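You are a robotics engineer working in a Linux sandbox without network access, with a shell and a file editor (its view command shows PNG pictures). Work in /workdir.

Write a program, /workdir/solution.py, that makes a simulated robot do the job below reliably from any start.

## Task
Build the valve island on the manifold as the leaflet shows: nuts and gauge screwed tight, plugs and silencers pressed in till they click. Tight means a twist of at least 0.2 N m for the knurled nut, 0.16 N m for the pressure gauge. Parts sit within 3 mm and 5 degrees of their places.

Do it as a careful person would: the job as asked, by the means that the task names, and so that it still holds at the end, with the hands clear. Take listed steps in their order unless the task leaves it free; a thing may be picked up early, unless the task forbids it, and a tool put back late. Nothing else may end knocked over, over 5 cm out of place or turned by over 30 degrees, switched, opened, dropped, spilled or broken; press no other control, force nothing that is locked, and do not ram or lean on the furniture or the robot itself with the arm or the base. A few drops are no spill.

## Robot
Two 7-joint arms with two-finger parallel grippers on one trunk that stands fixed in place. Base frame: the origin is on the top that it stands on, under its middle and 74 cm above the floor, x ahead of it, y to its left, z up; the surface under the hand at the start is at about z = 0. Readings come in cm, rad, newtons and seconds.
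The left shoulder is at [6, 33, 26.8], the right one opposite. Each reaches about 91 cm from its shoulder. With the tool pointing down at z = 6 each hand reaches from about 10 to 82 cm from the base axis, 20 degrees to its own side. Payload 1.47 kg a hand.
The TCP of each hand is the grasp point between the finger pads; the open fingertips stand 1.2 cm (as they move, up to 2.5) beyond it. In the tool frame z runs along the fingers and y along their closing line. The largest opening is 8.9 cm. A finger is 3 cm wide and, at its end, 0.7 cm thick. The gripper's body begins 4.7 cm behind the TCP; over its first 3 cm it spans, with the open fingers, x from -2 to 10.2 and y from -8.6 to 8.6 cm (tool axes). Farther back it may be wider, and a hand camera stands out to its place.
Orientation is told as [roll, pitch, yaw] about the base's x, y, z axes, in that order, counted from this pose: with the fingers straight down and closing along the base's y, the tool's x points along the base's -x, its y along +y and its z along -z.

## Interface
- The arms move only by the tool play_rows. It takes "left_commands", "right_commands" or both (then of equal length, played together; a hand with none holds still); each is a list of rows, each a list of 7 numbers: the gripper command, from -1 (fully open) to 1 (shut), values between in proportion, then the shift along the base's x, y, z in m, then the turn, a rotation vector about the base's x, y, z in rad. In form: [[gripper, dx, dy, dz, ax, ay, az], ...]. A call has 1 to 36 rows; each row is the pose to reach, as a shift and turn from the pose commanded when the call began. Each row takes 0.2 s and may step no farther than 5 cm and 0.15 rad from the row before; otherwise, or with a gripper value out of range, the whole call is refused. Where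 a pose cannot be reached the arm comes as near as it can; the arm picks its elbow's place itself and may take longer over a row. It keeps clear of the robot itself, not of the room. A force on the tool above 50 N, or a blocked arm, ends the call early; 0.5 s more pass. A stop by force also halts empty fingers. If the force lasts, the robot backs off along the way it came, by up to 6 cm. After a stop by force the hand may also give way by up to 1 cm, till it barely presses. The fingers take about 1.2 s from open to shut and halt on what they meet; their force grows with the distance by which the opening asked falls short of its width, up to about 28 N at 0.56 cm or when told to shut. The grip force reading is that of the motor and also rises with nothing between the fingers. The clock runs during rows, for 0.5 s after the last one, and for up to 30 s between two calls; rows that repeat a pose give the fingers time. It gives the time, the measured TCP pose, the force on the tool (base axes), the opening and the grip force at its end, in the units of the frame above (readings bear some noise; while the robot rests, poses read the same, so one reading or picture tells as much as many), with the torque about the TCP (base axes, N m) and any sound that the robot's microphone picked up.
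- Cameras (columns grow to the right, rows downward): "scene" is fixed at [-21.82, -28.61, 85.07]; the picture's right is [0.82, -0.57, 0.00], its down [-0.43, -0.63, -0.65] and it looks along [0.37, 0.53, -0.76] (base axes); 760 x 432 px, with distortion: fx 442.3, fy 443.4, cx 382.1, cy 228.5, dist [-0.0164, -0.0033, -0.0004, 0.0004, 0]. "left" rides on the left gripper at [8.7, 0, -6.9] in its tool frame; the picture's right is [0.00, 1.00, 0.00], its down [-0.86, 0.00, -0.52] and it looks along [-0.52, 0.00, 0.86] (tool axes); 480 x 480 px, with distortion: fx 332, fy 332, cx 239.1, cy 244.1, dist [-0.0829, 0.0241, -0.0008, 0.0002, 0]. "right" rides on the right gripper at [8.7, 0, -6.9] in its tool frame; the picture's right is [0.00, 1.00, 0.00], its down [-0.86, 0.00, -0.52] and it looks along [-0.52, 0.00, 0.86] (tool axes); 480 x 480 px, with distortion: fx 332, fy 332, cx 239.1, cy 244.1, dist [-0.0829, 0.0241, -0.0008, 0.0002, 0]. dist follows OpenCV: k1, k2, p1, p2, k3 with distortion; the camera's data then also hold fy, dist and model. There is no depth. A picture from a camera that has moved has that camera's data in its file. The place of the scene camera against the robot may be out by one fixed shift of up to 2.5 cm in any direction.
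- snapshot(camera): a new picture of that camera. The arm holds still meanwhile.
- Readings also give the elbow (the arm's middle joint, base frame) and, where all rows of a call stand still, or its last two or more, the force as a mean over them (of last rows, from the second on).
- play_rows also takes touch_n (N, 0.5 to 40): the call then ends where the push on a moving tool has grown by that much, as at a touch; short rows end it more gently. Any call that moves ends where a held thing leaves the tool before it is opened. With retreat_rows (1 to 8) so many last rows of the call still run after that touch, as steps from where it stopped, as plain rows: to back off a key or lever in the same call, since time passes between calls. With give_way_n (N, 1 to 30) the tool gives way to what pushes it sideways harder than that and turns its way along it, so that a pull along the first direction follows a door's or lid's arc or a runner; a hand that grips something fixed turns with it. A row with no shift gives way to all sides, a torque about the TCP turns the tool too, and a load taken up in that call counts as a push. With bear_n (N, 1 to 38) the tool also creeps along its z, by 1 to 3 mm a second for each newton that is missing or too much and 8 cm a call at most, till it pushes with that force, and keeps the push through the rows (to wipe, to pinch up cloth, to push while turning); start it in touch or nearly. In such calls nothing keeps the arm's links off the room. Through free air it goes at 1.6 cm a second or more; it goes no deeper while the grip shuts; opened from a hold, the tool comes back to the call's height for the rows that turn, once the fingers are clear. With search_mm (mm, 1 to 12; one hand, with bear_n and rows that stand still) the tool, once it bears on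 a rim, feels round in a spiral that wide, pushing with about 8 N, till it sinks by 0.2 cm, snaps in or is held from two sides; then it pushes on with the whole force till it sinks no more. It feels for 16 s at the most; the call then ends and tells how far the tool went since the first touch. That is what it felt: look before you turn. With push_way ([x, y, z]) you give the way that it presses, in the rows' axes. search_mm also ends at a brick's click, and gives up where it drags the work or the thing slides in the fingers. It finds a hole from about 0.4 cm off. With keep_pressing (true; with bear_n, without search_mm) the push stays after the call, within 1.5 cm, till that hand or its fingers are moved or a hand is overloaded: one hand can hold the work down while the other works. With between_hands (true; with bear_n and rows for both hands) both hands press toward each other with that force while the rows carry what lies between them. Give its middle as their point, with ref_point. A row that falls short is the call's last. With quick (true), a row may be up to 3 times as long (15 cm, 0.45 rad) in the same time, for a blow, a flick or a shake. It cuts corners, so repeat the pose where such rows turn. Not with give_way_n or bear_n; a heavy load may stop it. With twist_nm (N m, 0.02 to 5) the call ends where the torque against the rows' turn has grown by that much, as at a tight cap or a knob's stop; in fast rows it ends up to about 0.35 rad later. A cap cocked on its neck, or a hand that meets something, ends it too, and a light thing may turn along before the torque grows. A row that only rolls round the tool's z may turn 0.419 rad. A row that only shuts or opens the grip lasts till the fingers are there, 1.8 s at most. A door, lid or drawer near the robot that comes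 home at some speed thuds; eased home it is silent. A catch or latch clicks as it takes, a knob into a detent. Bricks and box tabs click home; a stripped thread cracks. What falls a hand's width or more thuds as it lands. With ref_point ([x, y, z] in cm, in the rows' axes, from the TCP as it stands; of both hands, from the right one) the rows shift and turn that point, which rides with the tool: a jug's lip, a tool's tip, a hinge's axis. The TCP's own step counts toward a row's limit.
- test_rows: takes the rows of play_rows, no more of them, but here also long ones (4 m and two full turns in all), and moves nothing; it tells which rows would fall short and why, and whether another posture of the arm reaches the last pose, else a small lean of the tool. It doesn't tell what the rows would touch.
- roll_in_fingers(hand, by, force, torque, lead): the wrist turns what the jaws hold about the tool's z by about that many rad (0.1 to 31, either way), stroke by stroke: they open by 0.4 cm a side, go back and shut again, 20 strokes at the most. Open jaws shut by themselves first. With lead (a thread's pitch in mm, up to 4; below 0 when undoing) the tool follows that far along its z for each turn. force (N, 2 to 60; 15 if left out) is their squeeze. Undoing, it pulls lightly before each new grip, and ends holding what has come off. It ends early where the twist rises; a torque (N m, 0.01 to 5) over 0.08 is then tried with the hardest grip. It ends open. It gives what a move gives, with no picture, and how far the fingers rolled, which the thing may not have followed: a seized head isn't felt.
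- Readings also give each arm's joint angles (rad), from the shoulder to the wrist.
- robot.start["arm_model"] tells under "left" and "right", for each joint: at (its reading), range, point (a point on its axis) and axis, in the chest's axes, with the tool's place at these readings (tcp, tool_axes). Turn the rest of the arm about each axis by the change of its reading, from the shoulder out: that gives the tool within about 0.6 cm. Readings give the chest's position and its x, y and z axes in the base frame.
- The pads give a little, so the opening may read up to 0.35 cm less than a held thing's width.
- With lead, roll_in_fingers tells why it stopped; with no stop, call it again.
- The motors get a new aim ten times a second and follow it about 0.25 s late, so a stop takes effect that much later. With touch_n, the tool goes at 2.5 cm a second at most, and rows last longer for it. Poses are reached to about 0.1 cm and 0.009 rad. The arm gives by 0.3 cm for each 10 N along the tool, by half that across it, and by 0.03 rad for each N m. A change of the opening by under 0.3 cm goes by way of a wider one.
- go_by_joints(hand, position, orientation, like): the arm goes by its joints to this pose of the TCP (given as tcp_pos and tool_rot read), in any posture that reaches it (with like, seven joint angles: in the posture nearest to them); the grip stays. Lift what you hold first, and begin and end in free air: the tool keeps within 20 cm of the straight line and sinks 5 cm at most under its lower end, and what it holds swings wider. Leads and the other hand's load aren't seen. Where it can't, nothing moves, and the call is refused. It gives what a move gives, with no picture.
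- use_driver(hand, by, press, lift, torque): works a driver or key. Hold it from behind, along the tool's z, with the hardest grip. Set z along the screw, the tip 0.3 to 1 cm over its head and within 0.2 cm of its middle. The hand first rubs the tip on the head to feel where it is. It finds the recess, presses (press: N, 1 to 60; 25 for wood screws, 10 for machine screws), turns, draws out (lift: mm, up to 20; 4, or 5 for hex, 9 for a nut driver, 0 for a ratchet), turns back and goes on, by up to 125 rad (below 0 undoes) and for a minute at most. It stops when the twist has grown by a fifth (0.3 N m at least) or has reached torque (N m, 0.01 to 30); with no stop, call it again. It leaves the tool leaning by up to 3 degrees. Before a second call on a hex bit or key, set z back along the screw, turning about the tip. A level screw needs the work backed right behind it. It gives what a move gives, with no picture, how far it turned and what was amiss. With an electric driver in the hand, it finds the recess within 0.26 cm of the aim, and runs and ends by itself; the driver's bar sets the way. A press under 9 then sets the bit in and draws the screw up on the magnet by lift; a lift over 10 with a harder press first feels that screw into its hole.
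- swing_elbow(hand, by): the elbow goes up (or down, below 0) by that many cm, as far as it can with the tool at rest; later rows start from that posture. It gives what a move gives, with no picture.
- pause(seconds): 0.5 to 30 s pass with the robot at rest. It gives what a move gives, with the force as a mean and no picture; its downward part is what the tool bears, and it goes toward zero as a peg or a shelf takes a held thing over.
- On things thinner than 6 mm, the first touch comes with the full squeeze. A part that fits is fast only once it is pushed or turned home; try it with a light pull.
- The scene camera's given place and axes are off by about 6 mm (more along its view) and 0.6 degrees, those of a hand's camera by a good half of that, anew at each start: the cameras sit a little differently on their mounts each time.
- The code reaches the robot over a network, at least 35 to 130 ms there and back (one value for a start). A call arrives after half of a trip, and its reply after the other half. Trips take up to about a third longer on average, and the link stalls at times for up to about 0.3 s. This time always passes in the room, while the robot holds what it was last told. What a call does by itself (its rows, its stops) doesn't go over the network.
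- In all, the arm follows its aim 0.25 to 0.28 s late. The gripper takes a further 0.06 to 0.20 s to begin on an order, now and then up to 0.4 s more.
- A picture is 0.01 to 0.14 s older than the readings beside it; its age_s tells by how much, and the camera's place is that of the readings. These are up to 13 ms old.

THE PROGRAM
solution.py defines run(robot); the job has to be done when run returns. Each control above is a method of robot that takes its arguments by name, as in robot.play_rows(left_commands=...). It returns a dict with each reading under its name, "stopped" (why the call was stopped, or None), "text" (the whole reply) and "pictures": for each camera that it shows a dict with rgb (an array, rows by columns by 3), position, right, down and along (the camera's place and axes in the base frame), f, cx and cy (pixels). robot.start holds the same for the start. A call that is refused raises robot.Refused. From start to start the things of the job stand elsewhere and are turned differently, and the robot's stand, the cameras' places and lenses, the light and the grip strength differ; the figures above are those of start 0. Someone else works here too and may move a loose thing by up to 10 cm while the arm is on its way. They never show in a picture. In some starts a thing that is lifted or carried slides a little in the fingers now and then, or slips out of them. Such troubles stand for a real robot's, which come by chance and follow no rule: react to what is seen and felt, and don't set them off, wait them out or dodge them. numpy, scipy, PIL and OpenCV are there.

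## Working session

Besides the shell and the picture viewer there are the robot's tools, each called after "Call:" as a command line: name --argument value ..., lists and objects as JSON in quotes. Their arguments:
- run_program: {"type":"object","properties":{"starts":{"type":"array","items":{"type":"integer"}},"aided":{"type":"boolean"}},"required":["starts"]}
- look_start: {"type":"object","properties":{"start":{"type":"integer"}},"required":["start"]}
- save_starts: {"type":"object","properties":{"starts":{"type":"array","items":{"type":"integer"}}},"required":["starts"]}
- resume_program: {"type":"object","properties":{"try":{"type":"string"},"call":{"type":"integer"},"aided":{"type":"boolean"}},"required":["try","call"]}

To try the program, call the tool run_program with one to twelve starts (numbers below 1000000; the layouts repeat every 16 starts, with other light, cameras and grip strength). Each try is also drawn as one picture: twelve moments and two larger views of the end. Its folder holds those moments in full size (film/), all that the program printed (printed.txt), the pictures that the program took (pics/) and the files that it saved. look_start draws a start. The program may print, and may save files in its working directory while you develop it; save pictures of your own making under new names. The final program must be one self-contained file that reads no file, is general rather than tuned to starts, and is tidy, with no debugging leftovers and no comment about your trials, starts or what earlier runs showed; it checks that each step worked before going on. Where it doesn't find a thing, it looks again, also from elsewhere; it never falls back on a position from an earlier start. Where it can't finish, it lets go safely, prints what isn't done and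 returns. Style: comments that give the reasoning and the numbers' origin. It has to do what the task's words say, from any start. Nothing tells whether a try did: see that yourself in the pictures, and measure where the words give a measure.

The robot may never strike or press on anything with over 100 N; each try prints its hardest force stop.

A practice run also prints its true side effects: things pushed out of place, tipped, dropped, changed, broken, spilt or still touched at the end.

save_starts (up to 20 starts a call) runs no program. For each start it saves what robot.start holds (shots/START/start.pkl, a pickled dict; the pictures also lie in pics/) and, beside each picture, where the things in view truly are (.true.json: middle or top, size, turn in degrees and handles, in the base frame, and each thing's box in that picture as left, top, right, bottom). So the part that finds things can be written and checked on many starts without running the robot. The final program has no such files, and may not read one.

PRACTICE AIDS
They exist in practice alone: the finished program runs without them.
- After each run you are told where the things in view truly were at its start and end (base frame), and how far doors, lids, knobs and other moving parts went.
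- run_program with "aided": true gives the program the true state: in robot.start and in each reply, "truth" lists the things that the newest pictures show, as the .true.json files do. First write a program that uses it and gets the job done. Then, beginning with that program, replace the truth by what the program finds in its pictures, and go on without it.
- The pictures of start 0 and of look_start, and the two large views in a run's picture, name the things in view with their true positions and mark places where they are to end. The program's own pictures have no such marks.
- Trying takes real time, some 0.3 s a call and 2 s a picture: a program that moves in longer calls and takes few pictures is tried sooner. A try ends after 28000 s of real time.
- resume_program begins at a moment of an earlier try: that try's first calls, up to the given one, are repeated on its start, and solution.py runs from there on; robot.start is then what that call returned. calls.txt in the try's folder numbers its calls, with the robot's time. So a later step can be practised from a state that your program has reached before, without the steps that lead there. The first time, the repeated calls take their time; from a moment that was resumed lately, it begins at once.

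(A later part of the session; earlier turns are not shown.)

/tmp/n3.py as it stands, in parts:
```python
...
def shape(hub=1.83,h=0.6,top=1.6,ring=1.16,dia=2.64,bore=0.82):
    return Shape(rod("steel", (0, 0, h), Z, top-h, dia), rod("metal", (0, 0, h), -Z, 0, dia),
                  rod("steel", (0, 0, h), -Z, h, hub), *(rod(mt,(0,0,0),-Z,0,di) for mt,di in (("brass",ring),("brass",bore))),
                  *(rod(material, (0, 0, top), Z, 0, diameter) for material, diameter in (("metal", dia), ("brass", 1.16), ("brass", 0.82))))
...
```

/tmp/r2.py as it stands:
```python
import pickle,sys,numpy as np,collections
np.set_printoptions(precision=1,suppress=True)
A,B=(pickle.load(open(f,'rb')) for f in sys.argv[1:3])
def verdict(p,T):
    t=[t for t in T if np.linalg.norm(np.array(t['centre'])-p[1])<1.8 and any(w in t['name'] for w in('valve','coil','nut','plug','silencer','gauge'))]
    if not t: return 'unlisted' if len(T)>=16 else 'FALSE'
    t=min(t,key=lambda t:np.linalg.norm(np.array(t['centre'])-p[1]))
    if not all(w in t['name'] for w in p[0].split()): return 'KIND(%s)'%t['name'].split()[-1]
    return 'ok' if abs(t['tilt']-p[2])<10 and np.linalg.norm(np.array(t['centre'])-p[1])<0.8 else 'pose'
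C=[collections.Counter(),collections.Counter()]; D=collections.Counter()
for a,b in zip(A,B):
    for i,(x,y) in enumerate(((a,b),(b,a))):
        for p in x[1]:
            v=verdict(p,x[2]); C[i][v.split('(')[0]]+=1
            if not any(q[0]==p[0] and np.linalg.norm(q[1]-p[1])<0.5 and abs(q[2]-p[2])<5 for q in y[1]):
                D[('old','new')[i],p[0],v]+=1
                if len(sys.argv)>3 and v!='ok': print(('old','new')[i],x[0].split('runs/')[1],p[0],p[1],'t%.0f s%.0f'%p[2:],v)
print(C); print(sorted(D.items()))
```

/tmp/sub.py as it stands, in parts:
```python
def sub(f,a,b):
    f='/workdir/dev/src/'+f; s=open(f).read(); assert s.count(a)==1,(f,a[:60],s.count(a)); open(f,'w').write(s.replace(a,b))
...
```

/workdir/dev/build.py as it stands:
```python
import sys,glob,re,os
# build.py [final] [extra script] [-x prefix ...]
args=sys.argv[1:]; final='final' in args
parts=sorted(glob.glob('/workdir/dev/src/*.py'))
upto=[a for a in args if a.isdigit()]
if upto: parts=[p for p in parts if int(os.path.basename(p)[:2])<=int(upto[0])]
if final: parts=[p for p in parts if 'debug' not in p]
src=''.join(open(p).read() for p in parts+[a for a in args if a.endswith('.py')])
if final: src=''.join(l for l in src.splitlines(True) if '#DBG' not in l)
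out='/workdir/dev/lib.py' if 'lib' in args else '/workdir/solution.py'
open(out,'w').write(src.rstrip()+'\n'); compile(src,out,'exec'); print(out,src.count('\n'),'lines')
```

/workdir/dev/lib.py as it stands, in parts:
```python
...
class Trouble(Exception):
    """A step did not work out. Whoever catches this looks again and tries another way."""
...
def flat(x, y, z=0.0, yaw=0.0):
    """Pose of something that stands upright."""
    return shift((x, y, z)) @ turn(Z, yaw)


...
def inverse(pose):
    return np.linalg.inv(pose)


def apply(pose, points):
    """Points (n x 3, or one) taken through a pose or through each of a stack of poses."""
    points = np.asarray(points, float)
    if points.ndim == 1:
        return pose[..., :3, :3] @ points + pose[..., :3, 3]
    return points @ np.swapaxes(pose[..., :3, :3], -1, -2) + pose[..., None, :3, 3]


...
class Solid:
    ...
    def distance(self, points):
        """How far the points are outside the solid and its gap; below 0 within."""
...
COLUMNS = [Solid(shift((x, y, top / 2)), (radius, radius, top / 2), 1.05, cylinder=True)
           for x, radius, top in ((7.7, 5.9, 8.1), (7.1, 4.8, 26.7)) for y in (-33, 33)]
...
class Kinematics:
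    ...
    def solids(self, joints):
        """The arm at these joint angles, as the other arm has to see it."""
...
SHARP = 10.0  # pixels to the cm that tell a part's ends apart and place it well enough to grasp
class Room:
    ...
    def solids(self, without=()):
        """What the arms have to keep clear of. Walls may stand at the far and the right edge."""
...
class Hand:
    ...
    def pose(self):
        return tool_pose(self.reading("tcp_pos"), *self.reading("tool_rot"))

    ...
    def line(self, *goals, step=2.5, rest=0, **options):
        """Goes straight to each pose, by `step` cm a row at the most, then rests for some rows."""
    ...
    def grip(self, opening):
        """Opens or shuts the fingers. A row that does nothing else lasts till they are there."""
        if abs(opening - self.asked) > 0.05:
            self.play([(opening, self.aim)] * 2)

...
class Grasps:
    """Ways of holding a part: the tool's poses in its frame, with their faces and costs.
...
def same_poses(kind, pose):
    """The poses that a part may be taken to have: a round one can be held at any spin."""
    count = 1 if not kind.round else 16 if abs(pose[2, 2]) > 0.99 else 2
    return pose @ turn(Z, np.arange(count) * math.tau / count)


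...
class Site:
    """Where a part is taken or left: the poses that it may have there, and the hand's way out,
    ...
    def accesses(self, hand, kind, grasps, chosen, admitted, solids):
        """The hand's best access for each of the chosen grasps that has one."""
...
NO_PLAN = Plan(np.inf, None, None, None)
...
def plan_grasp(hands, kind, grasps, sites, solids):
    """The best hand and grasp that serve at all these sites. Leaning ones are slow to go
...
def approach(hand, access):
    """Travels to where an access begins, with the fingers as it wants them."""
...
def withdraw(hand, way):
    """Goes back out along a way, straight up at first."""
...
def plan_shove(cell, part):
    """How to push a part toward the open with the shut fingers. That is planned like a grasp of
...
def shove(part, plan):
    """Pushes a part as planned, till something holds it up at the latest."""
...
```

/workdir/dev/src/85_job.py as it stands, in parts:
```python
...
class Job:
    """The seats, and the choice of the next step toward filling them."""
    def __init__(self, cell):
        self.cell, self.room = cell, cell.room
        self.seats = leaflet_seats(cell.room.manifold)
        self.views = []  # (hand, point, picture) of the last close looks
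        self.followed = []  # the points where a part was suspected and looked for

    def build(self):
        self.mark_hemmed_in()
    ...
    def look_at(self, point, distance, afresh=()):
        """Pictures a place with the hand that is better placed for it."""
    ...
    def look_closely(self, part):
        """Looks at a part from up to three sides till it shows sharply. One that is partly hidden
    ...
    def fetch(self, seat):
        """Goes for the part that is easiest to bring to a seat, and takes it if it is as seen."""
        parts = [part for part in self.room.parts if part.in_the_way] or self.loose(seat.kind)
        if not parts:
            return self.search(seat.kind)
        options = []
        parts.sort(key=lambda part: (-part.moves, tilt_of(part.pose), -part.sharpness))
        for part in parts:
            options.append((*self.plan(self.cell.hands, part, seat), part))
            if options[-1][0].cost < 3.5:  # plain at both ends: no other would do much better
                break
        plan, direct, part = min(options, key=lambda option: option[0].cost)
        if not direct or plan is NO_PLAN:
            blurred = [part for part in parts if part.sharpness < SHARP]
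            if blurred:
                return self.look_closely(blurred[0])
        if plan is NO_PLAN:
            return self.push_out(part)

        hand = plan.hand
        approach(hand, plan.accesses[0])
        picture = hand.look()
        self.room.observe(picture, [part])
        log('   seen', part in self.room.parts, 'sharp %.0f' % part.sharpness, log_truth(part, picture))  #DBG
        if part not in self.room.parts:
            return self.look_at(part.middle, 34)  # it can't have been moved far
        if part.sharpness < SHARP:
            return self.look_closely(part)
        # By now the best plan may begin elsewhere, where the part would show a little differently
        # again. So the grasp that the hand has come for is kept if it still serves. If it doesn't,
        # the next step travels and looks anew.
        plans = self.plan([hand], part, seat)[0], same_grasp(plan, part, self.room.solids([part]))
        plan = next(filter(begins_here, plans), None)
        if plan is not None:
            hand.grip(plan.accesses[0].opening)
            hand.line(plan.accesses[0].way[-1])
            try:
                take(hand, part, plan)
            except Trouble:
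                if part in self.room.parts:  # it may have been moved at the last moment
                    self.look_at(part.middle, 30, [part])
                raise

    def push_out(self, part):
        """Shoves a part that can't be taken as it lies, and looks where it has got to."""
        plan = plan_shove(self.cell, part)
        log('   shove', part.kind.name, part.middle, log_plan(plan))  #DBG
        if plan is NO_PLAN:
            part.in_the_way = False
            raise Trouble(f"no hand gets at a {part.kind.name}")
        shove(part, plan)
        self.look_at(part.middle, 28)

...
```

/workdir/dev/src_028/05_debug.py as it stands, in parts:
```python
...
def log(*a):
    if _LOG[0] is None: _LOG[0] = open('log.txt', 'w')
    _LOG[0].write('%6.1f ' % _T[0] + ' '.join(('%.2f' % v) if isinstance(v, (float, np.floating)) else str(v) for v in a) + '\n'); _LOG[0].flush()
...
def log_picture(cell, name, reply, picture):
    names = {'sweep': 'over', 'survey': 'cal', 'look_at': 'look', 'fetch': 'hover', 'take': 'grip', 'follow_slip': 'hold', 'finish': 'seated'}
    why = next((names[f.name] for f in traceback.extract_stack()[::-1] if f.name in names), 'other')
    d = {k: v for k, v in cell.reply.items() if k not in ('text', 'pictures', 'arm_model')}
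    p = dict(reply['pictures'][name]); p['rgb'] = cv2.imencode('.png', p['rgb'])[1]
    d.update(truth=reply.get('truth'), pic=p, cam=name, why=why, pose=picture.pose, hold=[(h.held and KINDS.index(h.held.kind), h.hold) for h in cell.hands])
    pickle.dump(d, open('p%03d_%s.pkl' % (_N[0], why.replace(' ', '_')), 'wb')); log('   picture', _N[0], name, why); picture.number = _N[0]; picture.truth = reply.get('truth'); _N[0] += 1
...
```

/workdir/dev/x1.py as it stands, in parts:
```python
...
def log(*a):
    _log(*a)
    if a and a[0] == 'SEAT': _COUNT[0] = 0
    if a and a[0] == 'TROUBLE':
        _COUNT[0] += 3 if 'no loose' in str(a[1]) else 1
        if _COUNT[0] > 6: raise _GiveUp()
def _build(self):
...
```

View /tmp/v1.png

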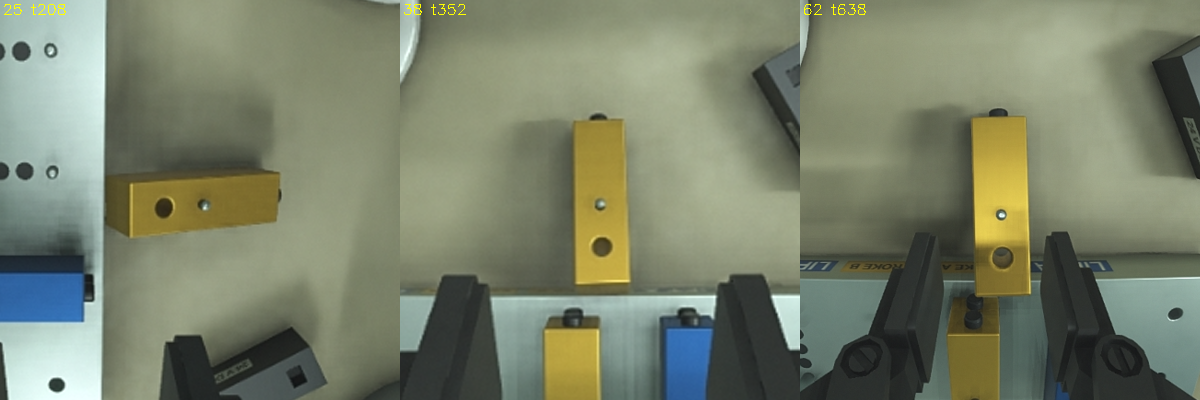

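```bash
cd /workdir; export OMP_NUM_THREADS=1 OPENBLAS_NUM_THREADS=1; cat > /tmp/e2.py <<'E'
import sys; sys.path.insert(0,'/tmp')
from sub import *
sub('85_job.py','''        if not direct or plan is NO_PLAN:
            blurred = [part for part in parts if part.sharpness < SHARP]
            if blurred:
                return self.look_closely(blurred[0])
        if plan is NO_PLAN:
            return self.push_out(part)

        hand = plan.hand
        approach(hand, plan.accesses[0])
''','''        blurred = [part for part in parts
                   if part.sharpness < SHARP and (plan is NO_PLAN or not direct)]
        part = blurred[0] if blurred else part
        # Taking a part needs three steps at the most. One that five have failed on doesn't lie as
        # it seems to, and may lean on something.
        baffling = sum(np.linalg.norm(point - part.middle) < 2 for point in self.visits) >= 5
        self.visits.append(part.middle)
        if baffling or plan is NO_PLAN and not blurred:
            self.push_out(part)
        elif blurred:
            self.look_closely(part)
        else:
            self.go_for(part, seat, plan)

    def go_for(self, part, seat, plan):
        """Travels to a part, and takes it if it lies as it was seen."""
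        hand = plan.hand
        approach(hand, plan.accesses[0])
''')
sub('85_job.py','''        """Goes for the part that is easiest to bring to a seat, and takes it if it is as seen."""''',
'''        """One step toward taking the part that is easiest to bring to a seat."""''')
sub('85_job.py','''                    self.look_at(part.middle, 30, [part])
                raise
''','''                    self.look_at(part.middle, 30, [part])
                raise
            self.visits.clear()
''')
sub('85_job.py','''        plan = plan_shove(self.cell, part)
''','''        self.visits.clear()
        plan = plan_shove(self.cell, part)
''')
sub('85_job.py','''        self.followed = []  # the points where a part was suspected and looked for
''','''        self.followed = []  # the points where a part was suspected and looked for
        self.visits = []  # where the parts lay that were gone for since one was taken or pushed
''')
sub('05_debug.py',"'fetch': 'hover'","'go_for': 'hover'")
E
python /tmp/e2.py; cat > dev/x2.py <<'E'

# ---- practice harness: lets parts go on the edge of the manifold or the plate ----
_RNG = np.random.default_rng(int(time.time() * 1000) % 2 ** 31 + os.getpid()); _DROPPED = set(); P_DROP = 0.45
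_deliver = Job.deliver
def _dropping(self, hand, seat):
    if seat.name not in _DROPPED and hand.held.kind is seat.kind:
        _DROPPED.add(seat.name)
        if _RNG.random() < (0.7 if seat.kind.shape.long else P_DROP):
            part, R = hand.held, self.room; kind = part.kind
            grasps = Grasps([inverse(hand.hold)], [hand.faces], [0], [0], leeway=-0.08)
            for _ in range(40):
                F, half, top = ((R.manifold, (5.2, 17.8), 2.9), (R.plate, (9.5, 10.5), 2.2))[_RNG.random() < 0.3]
                axis, sign = int(_RNG.random() < 0.3), _RNG.choice((-1, 1))
                p = _RNG.uniform(-1, 1, 2) * half; p[axis] = sign * (half[axis] + (_RNG.uniform(1.5, 3.6) if kind.shape.long else _RNG.uniform(0.5, 1.5)))
                yaw = axis * math.pi / 2 + _RNG.choice((0, math.pi)) + _RNG.normal(0, 0.5)
                now = hand.pose @ hand.hold; rest = max(kind.rests, key=lambda rest: (same_poses(kind, now)[:, 2, :3] @ rest[2, :3]).max())
                place = F @ flat(*p, top + 0.2, yaw) @ rest
                if min(s.distance(apply(place, kind.shape.points)).min() for s in R.solids() + COLUMNS) < 0: continue
                if min([99] + [np.linalg.norm((q.middle - place[:3, 3])[:2]) - q.kind.shape.radius for q in R.parts if not q.fitted]) < kind.shape.radius: continue
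                plan = plan_grasp([hand], kind, grasps, [Site(place[None], 1.2, 7.0)], R.solids())
                if plan is not NO_PLAN and plan.cost < 6:
                    a = plan.accesses[0]; approach(hand, a); hand.line(a.way[1], a.way[0], step=0.6, touch_n=6)
                    hand.held = None; hand.grip(a.opening); point = hand.pose[:3, 3]
                    log('DROP', kind.name, 'at', place[:3, 3] - R.manifold[:3, 3], 'level', top)
                    self.cell.lost.append((kind, point)); withdraw(hand, a.way); hand.grip(0.0)
                    raise Trouble('let go on purpose')
    return _deliver(self, hand, seat)
Job.deliver = _dropping
E
sed -n '/^class _GiveUp/,$p' dev/x1.py >> dev/x2.py; python dev/build.py lib; python dev/build.py dev/x2.py; python -c "import solution"; awk 'length($0)>100 && !/#DBG/' dev/src/[1-9]*.py; sed -n '/def fetch/,/def deliver/p' dev/src/85_job.py | grep -v DBG
```

```text
/workdir/dev/lib.py 2990 lines
/workdir/solution.py 3035 lines
    def fetch(self, seat):
        """One step toward taking the part that is easiest to bring to a seat."""
        parts = [part for part in self.room.parts if part.in_the_way] or self.loose(seat.kind)
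        if not parts:
            return self.search(seat.kind)
        options = []
        parts.sort(key=lambda part: (-part.moves, tilt_of(part.pose), -part.sharpness))
        for part in parts:
            options.append((*self.plan(self.cell.hands, part, seat), part))
            if options[-1][0].cost < 3.5:  # plain at both ends: no other would do much better
                break
        plan, direct, part = min(options, key=lambda option: option[0].cost)
        blurred = [part for part in parts
                   if part.sharpness < SHARP and (plan is NO_PLAN or not direct)]
        part = blurred[0] if blurred else part
        # Taking a part needs three steps at the most. One that five have failed on doesn't lie as
        # it seems to, and may lean on something.
        baffling = sum(np.linalg.norm(point - part.middle) < 2 for point in self.visits) >= 5
        self.visits.append(part.middle)
        if baffling or plan is NO_PLAN and not blurred:
            self.push_out(part)
        elif blurred:
            self.look_closely(part)
        else:
            self.go_for(part, seat, plan)

    def go_for(self, part, seat, plan):
        """Travels to a part, and takes it if it lies as it was seen."""
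        hand = plan.hand
        approach(hand, plan.accesses[0])
        picture = hand.look()
        self.room.observe(picture, [part])
        if part not in self.room.parts:
            return self.look_at(part.middle, 34)  # it can't have been moved far
        if part.sharpness < SHARP:
            return self.look_closely(part)
        # By now the best plan may begin elsewhere, where the part would show a little differently
        # again. So the grasp that the hand has come for is kept if it still serves. If it doesn't,
        # the next step travels and looks anew.
        plans = self.plan([hand], part, seat)[0], same_grasp(plan, part, self.room.solids([part]))
        plan = next(filter(begins_here, plans), None)
        if plan is not None:
            hand.grip(plan.accesses[0].opening)
            hand.line(plan.accesses[0].way[-1])
            try:
                take(hand, part, plan)
            except Trouble:
                if part in self.room.parts:  # it may have been moved at the last moment
                    self.look_at(part.middle, 30, [part])
                raise
            self.visits.clear()

    def push_out(self, part):
        """Shoves a part that can't be taken as it lies, and looks where it has got to."""
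        self.visits.clear()
        plan = plan_shove(self.cell, part)
        if plan is NO_PLAN:
            part.in_the_way = False
            raise Trouble(f"no hand gets at a {part.kind.name}")
        shove(part, plan)
        self.look_at(part.middle, 28)

    def deliver(self, hand, seat):
```

```bash
cd /workdir; sed -i 's/_COUNT\[0\] > 6/_COUNT[0] > 9/' dev/x2.py; python dev/build.py dev/x2.py
```

```text
/workdir/solution.py 3035 lines
```

Call:
run_program --starts '[0,2,5,9,12,15]' --aided true

```text
start 0: the program ran to its end; ended at 3141 s after 1374 calls; force stops 0; side effects: none; picture: runs/029_start0/film.png
truly, at the start (base frame, cm): blue lift valve middle [34.8, 36.2, 1.8], turned -104.0 degrees; black coil middle [31.2, 46.7, 1.4], turned 67.0 degrees; gold stroke valve middle [33.1, 24.6, 1.8], turned -4.0 degrees; black coil middle [40.6, 49.0, 1.4], turned -51.0 degrees; black coil middle [28.0, 65.0, 1.4], turned 53.0 degrees; knurled nut middle [26.2, -1.6, 2.8], turned -76.0 degrees; grey plug middle [8.9, 8.0, 1.6], turned -60.0 degrees; knurled nut middle [19.1, -5.4, 2.8], turned -67.0 degrees; grey plug middle [10.8, -18.4, 1.6], turned 100.0 degrees; knurled nut middle [21.7, -10.3, 2.8], turned -104.0 degrees; grey plug middle [29.0, 11.6, 1.6], turned 61.0 degrees; knurled nut middle [28.4, -10.9, 2.8], turned -122.0 degrees; grey plug middle [40.9, -6.0, 1.6], turned 156.0 degrees; white silencer middle [48.5, -7.5, 2.3], turned 4.0 degrees; white silencer middle [28.8, 26.0, 2.3], turned 18.0 degrees; pressure gauge middle [36.5, 14.1, 2.0], turned 19.0 degrees
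truly, at the end (base frame, cm): blue lift valve middle [20.8, 32.4, 4.6], turned -90.0 degrees; black coil middle [21.2, 21.2, 7.2], turned -90.0 degrees; gold stroke valve middle [20.8, 26.8, 4.6], turned -90.0 degrees; black coil middle [21.2, 32.4, 7.2], turned -90.0 degrees; gold stroke valve middle [20.8, 21.2, 4.6], turned -90.0 degrees; black coil middle [21.2, 15.6, 7.2], turned -90.0 degrees; blue lift valve middle [20.8, 15.6, 4.6], turned -90.0 degrees; black coil middle [21.2, 26.8, 7.2], turned -90.0 degrees; knurled nut middle [23.4, 21.2, 9.4], turned -74.0 degrees; grey plug middle [18.3, 32.4, 9.4], turned -90.0 degrees; knurled nut middle [23.4, 15.6, 9.4], turned 116.0 degrees; grey plug middle [18.3, 21.2, 9.4], turned -90.0 degrees; knurled nut middle [23.4, 26.8, 9.4], turned -129.0 degrees; grey plug middle [18.3, 26.8, 9.4], turned -90.0 degrees; knurled nut middle [23.4, 32.4, 9.4], turned -118.0 degrees; grey plug middle [18.2, 15.6, 9.4], turned -90.0 degrees
The valve island is built.
done 19 3141.2

start 2: the program ran to its end; ended at 3530 s after 1717 calls; force stops 0; side effects: none; picture: runs/029_start2/film.png
truly, at the start (base frame, cm): blue lift valve middle [40.9, 2.6, 1.8], turned 91.0 degrees; black coil middle [11.7, -5.4, 1.4], turned -60.0 degrees; black coil middle [41.4, -17.7, 1.4], turned -89.0 degrees; gold stroke valve middle [4.6, 12.5, 1.8], turned -176.0 degrees; black coil middle [18.4, 24.7, 1.4], turned 133.0 degrees; blue lift valve middle [50.6, 8.5, 1.8], turned -2.0 degrees; black coil middle [30.2, 33.4, 1.4], turned -93.0 degrees; knurled nut middle [34.7, -49.3, 2.8], turned -95.0 degrees; grey plug middle [41.9, -48.4, 1.8], turned -21.0 degrees; knurled nut middle [28.3, -49.6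, 2.8], turned -92.0 degrees; grey plug middle [13.4, -48.6, 1.6], turned 175.0 degrees; knurled nut middle [27.4, -57.4, 2.8], turned -56.0 degrees; grey plug middle [17.7, -68.9, 1.6], turned 85.0 degrees; knurled nut middle [23.2, -49.9, 2.8], turned -93.0 degrees; grey plug middle [40.9, -39.8, 1.6], turned 99.0 degrees; white silencer middle [19.0, -57.5, 2.3], turned -23.0 degrees
truly, at the end (base frame, cm): blue lift valve middle [25.8, -12.6, 4.6], turned -90.0 degrees; black coil middle [26.2, -12.5, 7.2], turned -91.0 degrees; gold stroke valve middle [25.8, -23.8, 4.6], turned -90.0 degrees; black coil middle [26.2, -29.4, 7.2], turned -90.0 degrees; gold stroke valve middle [25.8, -18.2, 4.6], turned -90.0 degrees; black coil middle [26.2, -18.2, 7.2], turned -90.0 degrees; blue lift valve middle [25.8, -29.4, 4.6], turned -90.0 degrees; black coil middle [26.2, -23.8, 7.2], turned -90.0 degrees; knurled nut middle [23.2, -40.4, 1.2], turned 148.0 degrees; grey plug middle [23.2, -29.4, 9.4], turned -90.0 degrees; knurled nut middle [28.4, -18.2, 9.4], turned -44.0 degrees; grey plug middle [23.3, -18.1, 9.4], turned -90.0 degrees; knurled nut middle [28.4, -12.6, 9.4], turned 19.0 degrees; grey plug middle [23.3, -12.5, 9.4], turned -90.0 degrees; knurled nut middle [28.4, -23.8, 9.4], turned 115.0 degrees; grey plug middle [23.3, -23.9, 9.4], turned -90.0 degrees
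GAVEUP nut of station 4
The valve island is built.
done 18 3529.8

start 5: the program ran to its end; ended at 3025 s after 1472 calls; force stops 0; side effects: none; picture: runs/029_start5/film.png
truly, at the start (base frame, cm): blue lift valve middle [40.2, 52.2, 1.8], turned -54.0 degrees; black coil middle [41.3, 40.9, 1.4], turned -14.0 degrees; gold stroke valve middle [11.4, 54.3, 1.8], turned -127.0 degrees; black coil middle [42.6, 26.0, 1.4], turned 62.0 degrees; gold stroke valve middle [62.6, 46.9, 1.8], turned -180.0 degrees; black coil middle [50.4, 64.1, 1.4], turned -58.0 degrees; blue lift valve middle [28.3, 70.1, 1.8], turned 153.0 degrees; black coil middle [19.3, 42.8, 1.4], turned 176.0 degrees; knurled nut middle [37.7, -2.2, 2.8], turned -91.0 degrees; grey plug middle [17.8, 30.2, 1.6], turned 49.0 degrees; knurled nut middle [36.6, -6.7, 2.8], turned -94.0 degrees; grey plug middle [28.4, -24.6, 1.6], turned -103.0 degrees; knurled nut middle [31.9, -6.2, 2.8], turned -109.0 degrees; grey plug middle [46.9, -20.4, 1.6], turned -119.0 degrees; knurled nut middle [35.6, -15.8, 2.8], turned -97.0 degrees; grey plug middle [22.5, -16.6, 1.1], turned -112.0 degrees
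truly, at the end (base frame, cm): blue lift valve middle [30.8, 32.4, 4.6], turned -90.0 degrees; black coil middle [31.2, 15.6, 7.2], turned -90.0 degrees; gold stroke valve middle [30.8, 21.2, 4.6], turned -90.0 degrees; black coil middle [31.2, 26.8, 7.2], turned -90.0 degrees; gold stroke valve middle [30.8, 26.8, 4.6], turned -90.0 degrees; black coil middle [31.2, 32.4, 7.2], turned -90.0 degrees; blue lift valve middle [30.8, 15.6, 4.6], turned -90.0 degrees; black coil middle [31.2, 21.2, 7.2], turned -90.0 degrees; knurled nut middle [33.4, 32.4, 9.4], turned -65.0 degrees; grey plug middle [28.3, 32.4, 9.4], turned -90.0 degrees; knurled nut middle [33.4, 15.6, 9.4], turned 115.0 degrees; grey plug middle [28.3, 21.3, 9.4], turned -90.0 degrees; knurled nut middle [33.4, 21.2, 9.4], turned 3.0 degrees; grey plug middle [28.3, 26.8, 9.4], turned -90.0 degrees; knurled nut middle [33.4, 26.8, 9.4], turned -65.0 degrees; grey plug middle [28.3, 15.6, 9.4], turned -90.0 degrees
The valve island is built.
done 19 3024.8

start 9: the program ran to its end; ended at 2715 s after 1366 calls; force stops 0; side effects: none; picture: runs/029_start9/film.png
truly, at the start (base frame, cm): blue lift valve middle [36.4, -1.2, 1.8], turned 120.0 degrees; black coil middle [5.5, 18.3, 1.4], turned 130.0 degrees; gold stroke valve middle [45.7, 14.0, 1.8], turned -58.0 degrees; black coil middle [23.1, 14.9, 1.4], turned -21.0 degrees; gold stroke valve middle [23.6, 44.7, 1.8], turned 49.0 degrees; black coil middle [37.2, 35.1, 1.4], turned -89.0 degrees; blue lift valve middle [33.3, 13.5, 1.8], turned 67.0 degrees; black coil middle [34.8, 24.0, 1.4], turned -139.0 degrees; knurled nut middle [20.1, -36.3, 2.8], turned -96.0 degrees; grey plug middle [11.1,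 -52.9, 1.6], turned -168.0 degrees; knurled nut middle [28.3, -38.9, 2.8], turned -74.0 degrees; grey plug middle [30.6, -23.7, 1.6], turned -141.0 degrees; knurled nut middle [19.8, -45.8, 2.8], turned -64.0 degrees; grey plug middle [10.3, -46.7, 1.6], turned 36.0 degrees; knurled nut middle [28.1, -46.5, 2.8], turned -71.0 degrees; grey plug middle [39.5, -52.6, 1.6], turned -43.0 degrees
truly, at the end (base frame, cm): blue lift valve middle [20.8, -2.6, 4.6], turned -90.0 degrees; black coil middle [21.2, -13.8, 7.2], turned -90.0 degrees; gold stroke valve middle [20.8, -13.8, 4.6], turned -90.0 degrees; black coil middle [21.2, -8.2, 7.2], turned -90.0 degrees; gold stroke valve middle [20.8, -8.2, 4.6], turned -90.0 degrees; black coil middle [21.2, -2.6, 7.2], turned -90.0 degrees; blue lift valve middle [20.8, -19.4, 4.6], turned -90.0 degrees; black coil middle [21.2, -19.4, 7.2], turned -89.0 degrees; knurled nut middle [23.4, -19.4, 9.4], turned -133.0 degrees; grey plug middle [18.3, -8.1, 9.4], turned -89.0 degrees; knurled nut middle [23.4, -2.6, 9.4], turned -33.0 degrees; grey plug middle [18.3, -2.7, 9.4], turned -90.0 degrees; knurled nut middle [23.4, -13.8, 9.4], turned -46.0 degrees; grey plug middle [18.3, -19.4, 9.4], turned -90.0 degrees; knurled nut middle [23.4, -8.2, 9.4], turned -1.0 degrees; grey plug middle [18.3, -13.8, 9.5], turned -90.0 degrees
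The valve island is built.
done 19 2715.0

start 12: the program ran to its end; ended at 2701 s after 1389 calls; force stops 0; side effects: none; picture: runs/029_start12/film.png
truly, at the start (base frame, cm): blue lift valve middle [12.8, 2.0, 1.8], turned 77.0 degrees; black coil middle [33.7, 10.4, 1.4], turned 56.0 degrees; gold stroke valve middle [25.0, 18.6, 1.8], turned 7.0 degrees; black coil middle [6.4, 15.8, 1.4], turned 57.0 degrees; gold stroke valve middle [40.7, 6.8, 1.8], turned 2.0 degrees; black coil middle [23.7, 36.6, 1.4], turned -79.0 degrees; blue lift valve middle [41.4, 27.0, 1.8], turned 9.0 degrees; black coil middle [46.1, 35.8, 1.4], turned -80.0 degrees; knurled nut middle [36.0, -39.2, 2.8], turned -91.0 degrees; grey plug middle [37.7, -58.1, 1.6], turned -133.0 degrees; knurled nut middle [27.2, -41.1, 2.8], turned -102.0 degrees; grey plug middle [21.1, -60.9, 1.6], turned 89.0 degrees; knurled nut middle [27.2, -46.5, 2.8], turned -69.0 degrees; grey plug middle [42.1, -50.9, 1.1], turned 128.0 degrees; knurled nut middle [33.6, -51.7, 2.8], turned -109.0 degrees; grey plug middle [34.3, -26.5, 1.6], turned -25.0 degrees
truly, at the end (base frame, cm): blue lift valve middle [25.8, -19.4, 4.6], turned -90.0 degrees; black coil middle [26.2, -2.6, 7.2], turned -90.0 degrees; gold stroke valve middle [25.8, -8.2, 4.6], turned -90.0 degrees; black coil middle [26.2, -13.8, 7.2], turned -90.0 degrees; gold stroke valve middle [25.8, -13.8, 4.6], turned -90.0 degrees; black coil middle [26.2, -8.2, 7.2], turned -90.0 degrees; blue lift valve middle [25.8, -2.6, 4.6], turned -90.0 degrees; black coil middle [26.2, -19.4, 7.2], turned -90.0 degrees; knurled nut middle [28.4, -2.6, 9.4], turned -43.0 degrees; grey plug middle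 [23.3, -2.6, 9.4], turned -90.0 degrees; knurled nut middle [28.4, -13.8, 9.4], turned -53.0 degrees; grey plug middle [23.3, -8.2, 9.4], turned -90.0 degrees; knurled nut middle [28.4, -19.4, 9.4], turned 0.0 degrees; grey plug middle [23.3, -19.4, 9.4], turned -90.0 degrees; knurled nut middle [28.4, -8.2, 9.4], turned -58.0 degrees; grey plug middle [23.3, -13.8, 9.4], turned -90.0 degrees
The valve island is built.
done 19 2701.4

start 15: the program ran to its end; ended at 3361 s after 1705 calls; force stops 0; side effects: none; picture: runs/029_start15/film.png
truly, at the start (base frame, cm): blue lift valve middle [13.7, -8.6, 1.8], turned -129.0 degrees; black coil middle [47.9, 5.5, 1.4], turned 40.0 degrees; gold stroke valve middle [20.3, 16.0, 1.8], turned -97.0 degrees; black coil middle [52.5, 17.2, 1.4], turned 8.0 degrees; gold stroke valve middle [43.9, 31.1, 1.8], turned 163.0 degrees; black coil middle [36.4, 17.8, 1.4], turned -161.0 degrees; blue lift valve middle [4.0, 10.3, 1.8], turned -64.0 degrees; black coil middle [16.4, 3.2, 1.4], turned 35.0 degrees; knurled nut middle [24.4, -50.4, 2.8], turned -85.0 degrees; grey plug middle [18.8, -34.4, 1.6], turned -25.0 degrees; knurled nut middle [33.7, -49.0, 2.8], turned -111.0 degrees; grey plug middle [33.7, -29.3, 1.6], turned -162.0 degrees; knurled nut middle [34.7, -57.4, 2.8], turned -81.0 degrees; grey plug middle [40.4, -32.2, 1.6], turned 55.0 degrees; knurled nut middle [24.3, -55.9, 2.8], turned -80.0 degrees; grey plug middle [45.6, -58.6, 1.6], turned -83.0 degrees
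truly, at the end (base frame, cm): blue lift valve middle [25.8, -12.6, 4.6], turned -90.0 degrees; black coil middle [26.2, -12.6, 7.2], turned -89.0 degrees; gold stroke valve middle [25.7, -23.8, 4.6], turned -90.0 degrees; black coil middle [26.2, -23.8, 7.2], turned -90.0 degrees; gold stroke valve middle [25.8, -18.2, 4.6], turned -90.0 degrees; black coil middle [26.2, -18.2, 7.2], turned -90.0 degrees; blue lift valve middle [25.8, -29.4, 4.6], turned -90.0 degrees; black coil middle [26.2, -29.4, 7.2], turned -90.0 degrees; knurled nut middle [28.4, -23.8, 9.4], turned -112.0 degrees; grey plug middle [23.3, -23.8, 9.4], turned -90.0 degrees; knurled nut middle [28.4, -12.6, 9.4], turned -114.0 degrees; grey plug middle [23.3, -29.4, 9.4], turned -90.0 degrees; knurled nut middle [28.4, -18.2, 9.4], turned -33.0 degrees; grey plug middle [23.3, -18.2, 9.4], turned -90.0 degrees; knurled nut middle [28.4, -29.4, 9.4], turned 23.0 degrees; grey plug middle [23.3, -12.7, 9.4], turned -90.0 degrees
The valve island is built.
done 19 3361.2
```

```bash
cd /workdir; for s in 0 2 5 9 12 15; do echo "== $s drops $(grep -c DROP runs/029_start$s/log.txt) shoves $(grep -c ' shove' runs/029_start$s/log.txt)"; grep TROUBLE runs/029_start$s/log.txt | grep -v purpose | cut -d' ' -f2- | sed 's/^ *[0-9.]* *//; s/TROUBLE//; s/[0-9.]* cm/N cm/' | sort | uniq -c | sort -rn | cut -c1-110; done; grep -E "DROP|GAVEUP|TROUBLE|hunch|shove|SEAT |gripped|new |gone" runs/029_start2/log.txt | grep -B28 GAVEUP | cut -c1-150
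```

```text
== 0 drops 8 shoves 4
      4  the coil is not between the fingers as it should be
      3  the gold valve is not between the fingers as it should be
      2  the plug is not between the fingers as it should be
      1  the nut is not between the fingers as it should be
== 2 drops 14 shoves 10
      5  the coil is not between the fingers as it should be
      3  no loose nut is to be seen
      2  the silencer is not between the fingers as it should be
      2  the hand was stopped on its way to the coil
      2  the gold valve is not between the fingers as it should be
      1  the top of the coil of station 4 was N cm off its height
      1  the nut is not between the fingers as it should be
      1  the fingers shut to N cm on the silencer
      1  the blue valve is not between the fingers as it should be
      1  no hand gets at a nut
== 5 drops 9 shoves 6
      3  the gold valve is not between the fingers as it should be
      2  the coil is not between the fingers as it should be
      2  the blue valve is not between the fingers as it should be
      1  the nut is not between the fingers as it should be
      1  no hand gets at a nut
== 9 drops 11 shoves 9
      5  the coil is not between the fingers as it should be
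      1  the gold valve is not between the fingers as it should be
== 12 drops 9 shoves 6
      2  the hand was stopped on its way to the coil
      2  the gold valve has slipped out of the fingers
      1  the gold valve is not between the fingers as it should be
      1  the gauge has slipped out of the fingers
      1  the coil is not between the fingers as it should be
      1  the coil has slipped out of the fingers
      1  no loose coil is to be seen
== 15 drops 12 shoves 36
      7  the coil is not between the fingers as it should be
      2  the gold valve is not between the fingers as it should be
      1  the nut has slipped out of the fingers
      1  the hand was stopped on its way to the nut
      1  the fingers shut to N cm on the nut
      1  the coil has slipped out of the fingers
      1  the blue valve is not between the fingers as it should be
2014.5 DROP nut at [ -7.13 -43.48   2.4 ] level 2.20
2018.5 TROUBLE let go on purpose
2019.8    new nut [ 15.98 -63.77   1.32] 2] yaw 170.8 tilt 90.0 [2.53 1.   0.66] 11.82
2038.0    gripped nut support 0.53 [-0.04  0.03  0.04] [ 0.   -0.01  0.01] TRUTH off [ 0.06 -0.02  0.12] dyaw -89.7 tilt 90.0/90
2155.8 SEAT nut of station 4
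2166.4    new nut [ 23.42 -40.47   0.8 ] .  ] yaw -0.6 tilt 0.0 [1.23 0.91 0.74] 4.87
2188.7    gone nut [ 23.24 -40.53   0.8 ] 0.17 0.95 None
2202.2    new silencer [ 22.59 -40.92   2.23] 0.  ] yaw 0.3 tilt 0.0 [1.47 0.71 0.62] 2.40
2208.3    gone silencer [ 22.59 -40.92   2.23] -0.41 0.63 nut
2208.3    new nut [ 23.54 -41.52   1.32] 2] yaw -66.3 tilt 90.0 [1.16 0.63 0.56] 1.39
2213.9    gone nut [ 23.54 -41.52   1.32] -1.14 1.00 None
2217.2    new plug [ 24.66 -39.87   1.59]  ] yaw -172.3 tilt 0.0 [2.49 0.62 0.49] 1.04
2256.0    hunch nut [ 23.49 -40.38   1.22] 9.54 0 [ 23.26 -40.43   0.8 ]
2256.0    shove nut [ 23.26 -40.43   0.8 ] no plan
2256.0 TROUBLE no hand gets at a nut
2305.0    hunch nut [29.36 26.7   1.22] 4.38 0 None
2305.0 TROUBLE no loose nut is to be seen
2350.2    hunch nut [25.51 30.36  1.22] 4.33 0 None
2350.2 TROUBLE no loose nut is to be seen
2369.9    gone plug [ 24.66 -39.87   1.59] 1.99 0.64 nut
2369.9    new nut [ 23.12 -40.58   0.8 ] ] yaw 179.6 tilt 180.0 [1.39 0.98 0.67] 6.06
2404.9    gripped nut support 0.35 [0.01 0.03 0.01] [ 0. -0. -0.] TRUTH off [ 0.08 -0.09 -0.4 ] dyaw -152.6 tilt 0.2/164
2410.2 TROUBLE the nut is not between the fingers as it should be
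2424.3    gone nut [ 23.04 -40.43   0.8 ] 0.22 0.71 None
2429.9    new nut [ 23.17 -40.5    0.8 ] ] yaw 178.3 tilt 180.0 [2.12 0.92 0.41] 3.53
2438.7    gone nut [ 23.17 -40.5    0.8 ] -0.45 0.81 None
2490.8    hunch nut [20.23 22.46  1.22] 3.90 0 None
2490.8 TROUBLE no loose nut is to be seen
2490.8 GAVEUP nut of station 4
```

```bash
cd /workdir; export OMP_NUM_THREADS=1 OPENBLAS_NUM_THREADS=1; grep -E "DROP|shove" runs/029_start2/log.txt | cut -c1-120 | sed -n 1,30p; grep picture runs/029_start2/log.txt | awk '$1>2160 && $1<2440 && $5!="over"{printf "%s:%s ", $3,$5}'; echo; grep -E "DROP|shove|SEAT |TROUBLE" runs/029_start15/log.txt | grep -v purpose | cut -c1-135 | sed -n 1,100p | grep -E "shove|DROP"
```

```text
 127.8 DROP blue valve at [ 15.54 -35.33   2.4 ] level 2.20
 207.4 DROP gold valve at [  1.46 -19.31   3.1 ] level 2.90
 325.8    shove gold valve [ 27.66 -40.78   3.7 ] right cost 7.6 w0.0 1.0 at [ 22.83 -43.48   6.07] lean 15 open 0.0 q [
 611.0    shove blue valve [ 41.34 -56.73   1.68] right cost 3.4 w0.0 0.1 at [ 37.14 -52.55   5.64] lean 0 open 0.0 q [-
 695.5 DROP blue valve at [ -0.07 -20.41   4.38] level 2.90
 866.7 DROP coil at [-7.56  5.38  3.1 ] level 2.90
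 946.1 DROP coil at [ 6.87 14.56  3.1 ] level 2.90
1196.6    shove coil [34.29 -6.72  1.38] right cost 4.9 w0.0 0.4 at [ 33.33 -10.89   4.64] lean 0 open 0.0 q [ 0.68 -0.2
1286.4    shove coil [ 18.14 -16.18   1.38] left cost 5.8 w0.0 0.9 at [ 18.63 -22.29   3.59] lean 0 open 0.0 q [1.35 0.4
1334.2 DROP coil at [ 6.97 16.68  3.1 ] level 2.90
1668.9 DROP nut at [ -0.9  -18.45   3.1 ] level 2.90
1856.8 DROP nut at [ 5.1 19.   3.1] level 2.90
2014.5 DROP nut at [ -7.13 -43.48   2.4 ] level 2.20
2256.0    shove nut [ 23.26 -40.43   0.8 ] no plan
2611.9 DROP plug at [ 5.96 -4.05  3.38] level 2.90
2748.8 DROP plug at [ -6.51 -17.76   4.3 ] level 2.90
2875.7 DROP silencer at [ 1.37 18.9   3.1 ] level 2.90
2997.9    shove silencer [27.92 -1.91  2.23] right cost 4.7 w0.0 0.3 at [24.92 -1.32  4.27] lean 0 open 0.0 q [ 1.03 -0.
3018.1    shove silencer [30.44 -2.15  0.8 ] right cost 5.7 w0.0 1.4 at [26.74 -0.23  3.78] lean 30 open 0.0 q [ 1.15  0
3045.7    shove silencer [30.5  -2.13  0.8 ] right cost 5.0 w0.0 1.4 at [26.82 -0.74  3.71] lean 15 open 0.0 q [ 1.07  0
3132.5 DROP silencer at [ 6.52 -6.59  3.9 ] level 2.90
3138.1    shove silencer [ 32.91 -28.67   0.8 ] right cost 7.2 w0.0 0.1 at [ 33.62 -33.06   3.13] lean 0 open 0.0 q [-0.
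3157.9    shove silencer [ 32.57 -23.42   0.8 ] right cost 8.7 w0.0 0.2 at [ 33.28 -27.81   3.13] lean 0 open 0.0 q [ 0.
3249.7 DROP gauge at [-2.95 19.05  3.1 ] level 2.90
172:look 173:look 174:look 179:look 188:look 197:look 206:look 212:look 213:look 214:look 215:hover 216:grip 217:look 218:hover 219:look 220:hover 221:look 222:look 223:look 
 269.0 DROP gold valve at [ 5.2  19.89  3.1 ] level 2.90
 395.6    shove gold valve [30.4   1.17  1.71] left cost 3.3 w0.0 0.2 at [24.87 -1.11  4.05] lean 0 open 0.0 q [ 1.07 -0.09  0.    2.5 
 512.0 DROP blue valve at [ -8.58 -38.88   2.4 ] level 2.20
 590.4    shove blue valve [ 16.7  -59.45   1.71] right cost 4.1 w0.0 0.5 at [ 21.43 -55.77   5.78] lean 0 open 0.0 q [-0.98 -0.56  0. 
 679.4 DROP coil at [ -8.56 -27.11   2.4 ] level 2.20
 748.6 DROP coil at [-8.5  14.33  3.1 ] level 2.90
 922.9 DROP coil at [-2.96 20.81  3.1 ] level 2.90
1176.0    shove coil [23.13  0.99  1.38] left cost 2.8 w0.0 0.8 at [19.04 -3.52  3.59] lean 0 open 0.0 q [ 1.23 -0.08  0.    2.51 -0.  
1236.3 DROP coil at [7.98 5.73 3.1 ] level 2.90
1338.9 DROP nut at [-2.46 19.12  3.1 ] level 2.90
1633.6 DROP nut at [ -4.28 -18.57   3.1 ] level 2.90
1874.0    shove nut [ 21.79 -41.13   0.8 ] right cost 6.7 w0.0 1.4 at [ 24.59 -42.33   3.78] lean 30 open 0.0 q [-0.86 -0.35  0.    2.7
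1923.8    shove nut [ 21.49 -40.31   0.8 ] right cost 8.9 w0.0 1.7 at [ 24.29 -42.22   3.42] lean 30 open 0.0 q [-0.87 -0.35  0.    2.7
2138.0 DROP plug at [ -3.98 -44.79   2.4 ] level 2.20
2206.5 DROP plug at [ 6.06 13.51  3.1 ] level 2.90
2430.5 DROP silencer at [ -6.77 -25.86   2.4 ] level 2.20
2435.6    shove silencer [ 18.61 -46.97   0.8 ] right cost 12.5 w0.0 1.9 at [ 17.91 -51.8    3.42] lean 30 open 0.0 q [-1.21 -0.16  0. 
2463.2    shove silencer [ 18.74 -46.2    0.8 ] right cost 8.1 w0.0 1.8 at [ 20.32 -42.84   3.78] lean 30 open 0.0 q [-0.85 -0.35  0.  
2482.0    shove silencer [ 18.75 -46.25   0.8 ] right cost 7.7 w0.0 1.7 at [ 20.32 -42.89   3.78] lean 30 open 0.0 q [-0.85 -0.34  0.  
2498.2    shove silencer [ 18.67 -46.21   0.8 ] right cost 7.7 w0.0 1.7 at [ 20.25 -42.84   3.78] lean 30 open 0.0 q [-0.85 -0.35  0.  
2516.3    shove silencer [ 18.79 -46.23   0.8 ] right cost 8.3 w0.0 1.8 at [ 20.37 -42.87   3.78] lean 30 open 0.0 q [-0.85 -0.34  0.  
2536.9    shove silencer [ 18.73 -46.2    0.8 ] right cost 8.1 w0.0 1.8 at [ 20.31 -42.84   3.78] lean 30 open 0.0 q [-0.85 -0.35  0.  
2555.8    shove silencer [ 18.71 -46.2    0.8 ] right cost 7.5 w0.0 1.6 at [ 20.28 -42.84   3.78] lean 30 open 0.0 q [-0.85 -0.35  0.  
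2572.0    shove silencer [ 18.7 -46.2   0.8] right cost 7.7 w0.0 1.6 at [ 20.28 -42.83   3.78] lean 30 open 0.0 q [-0.85 -0.35  0.    2
2590.2    shove silencer [ 18.78 -46.25   0.8 ] right cost 8.2 w0.0 1.8 at [ 20.36 -42.89   3.78] lean 30 open 0.0 q [-0.85 -0.34  0.  
2610.8    shove silencer [ 18.71 -46.2    0.8 ] right cost 8.0 w0.0 1.8 at [ 20.29 -42.84   3.78] lean 30 open 0.0 q [-0.85 -0.35  0.  
2634.9    shove silencer [ 18.77 -46.24   0.8 ] right cost 7.6 w0.0 1.6 at [ 20.35 -42.88   3.78] lean 30 open 0.0 q [-0.85 -0.34  0.  
2652.6    shove silencer [ 18.75 -46.24   0.8 ] right cost 7.8 w0.0 1.7 at [ 20.32 -42.88   3.78] lean 30 open 0.0 q [-0.85 -0.34  0.  
2670.7    shove silencer [ 18.77 -46.23   0.8 ] right cost 8.2 w0.0 1.8 at [ 20.34 -42.87   3.78] lean 30 open 0.0 q [-0.85 -0.34  0.  
2691.4    shove silencer [ 18.74 -46.21   0.8 ] right cost 8.1 w0.0 1.8 at [ 20.32 -42.84   3.78] lean 30 open 0.0 q [-0.85 -0.34  0.  
2715.4    shove silencer [ 18.77 -46.21   0.8 ] right cost 7.6 w0.0 1.6 at [ 20.35 -42.85   3.78] lean 30 open 0.0 q [-0.85 -0.34  0.  
2739.1    shove silencer [ 18.75 -46.26   0.8 ] right cost 8.3 w0.0 2.5 at [ 20.08 -42.41   3.71] lean 15 open 0.0 q [-0.75 -0.72  0.  
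2759.0    shove silencer [ 18.79 -46.19   0.8 ] right cost 8.2 w0.0 1.7 at [ 20.36 -42.83   3.78] lean 30 open 0.0 q [-0.85 -0.34  0.  
2779.7    shove silencer [ 18.69 -46.22   0.8 ] right cost 8.0 w0.0 1.8 at [ 20.27 -42.85   3.78] lean 30 open 0.0 q [-0.85 -0.35  0.  
2797.8    shove silencer [ 18.76 -46.21   0.8 ] right cost 7.7 w0.0 1.6 at [ 20.33 -42.85   3.78] lean 30 open 0.0 q [-0.85 -0.34  0.  
2814.2    shove silencer [ 18.7  -46.17   0.8 ] right cost 7.6 w0.0 1.6 at [ 20.28 -42.81   3.78] lean 30 open 0.0 q [-0.85 -0.35  0.  
2832.2    shove silencer [ 18.79 -46.21   0.8 ] right cost 8.2 w0.0 1.8 at [ 20.36 -42.85   3.78] lean 30 open 0.0 q [-0.85 -0.34  0.  
2853.1    shove silencer [ 18.76 -46.2    0.8 ] right cost 8.2 w0.0 1.8 at [ 20.34 -42.83   3.78] lean 30 open 0.0 q [-0.85 -0.34  0.  
2877.0    shove silencer [ 18.78 -46.26   0.8 ] right cost 8.4 w0.0 2.5 at [ 20.11 -42.4    3.71] lean 15 open 0.0 q [-0.75 -0.72  0.  
2897.0    shove silencer [ 18.7 -46.2   0.8] right cost 7.7 w0.0 1.6 at [ 20.28 -42.84   3.78] lean 30 open 0.0 q [-0.85 -0.35  0.    2
2915.0    shove silencer [ 18.79 -46.21   0.8 ] right cost 8.2 w0.0 1.8 at [ 20.37 -42.85   3.78] lean 30 open 0.0 q [-0.85 -0.34  0.  
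2935.9    shove silencer [ 18.7 -46.2   0.8] right cost 8.0 w0.0 1.8 at [ 20.28 -42.84   3.78] lean 30 open 0.0 q [-0.85 -0.35  0.    2
2959.6    shove silencer [ 18.77 -46.23   0.8 ] right cost 7.6 w0.0 1.6 at [ 20.35 -42.87   3.78] lean 30 open 0.0 q [-0.85 -0.34  0.  
2977.2    shove silencer [ 18.7  -46.23   0.8 ] right cost 7.7 w0.0 1.7 at [ 20.28 -42.86   3.78] lean 30 open 0.0 q [-0.85 -0.35  0.  
2995.1    shove silencer [ 18.78 -46.53   0.8 ] right cost 11.8 w0.0 1.4 at [ 18.07 -50.77   3.78] lean 30 open 0.0 q [-1.2  -0.2   0. 
3020.9    shove silencer [ 18.76 -45.69   0.8 ] right cost 7.7 w0.0 1.4 at [ 20.33 -42.34   3.78] lean 30 open 0.0 q [-0.84 -0.36  0.  
3044.8    shove silencer [ 19.12 -45.68   0.8 ] right cost 9.6 w0.0 2.3 at [ 19.8  -42.24   3.78] lean 30 open 0.0 q [-1.17 -0.63  0.  
3150.9 DROP gauge at [  0.29 -18.57   5.2 ] level 2.90
```

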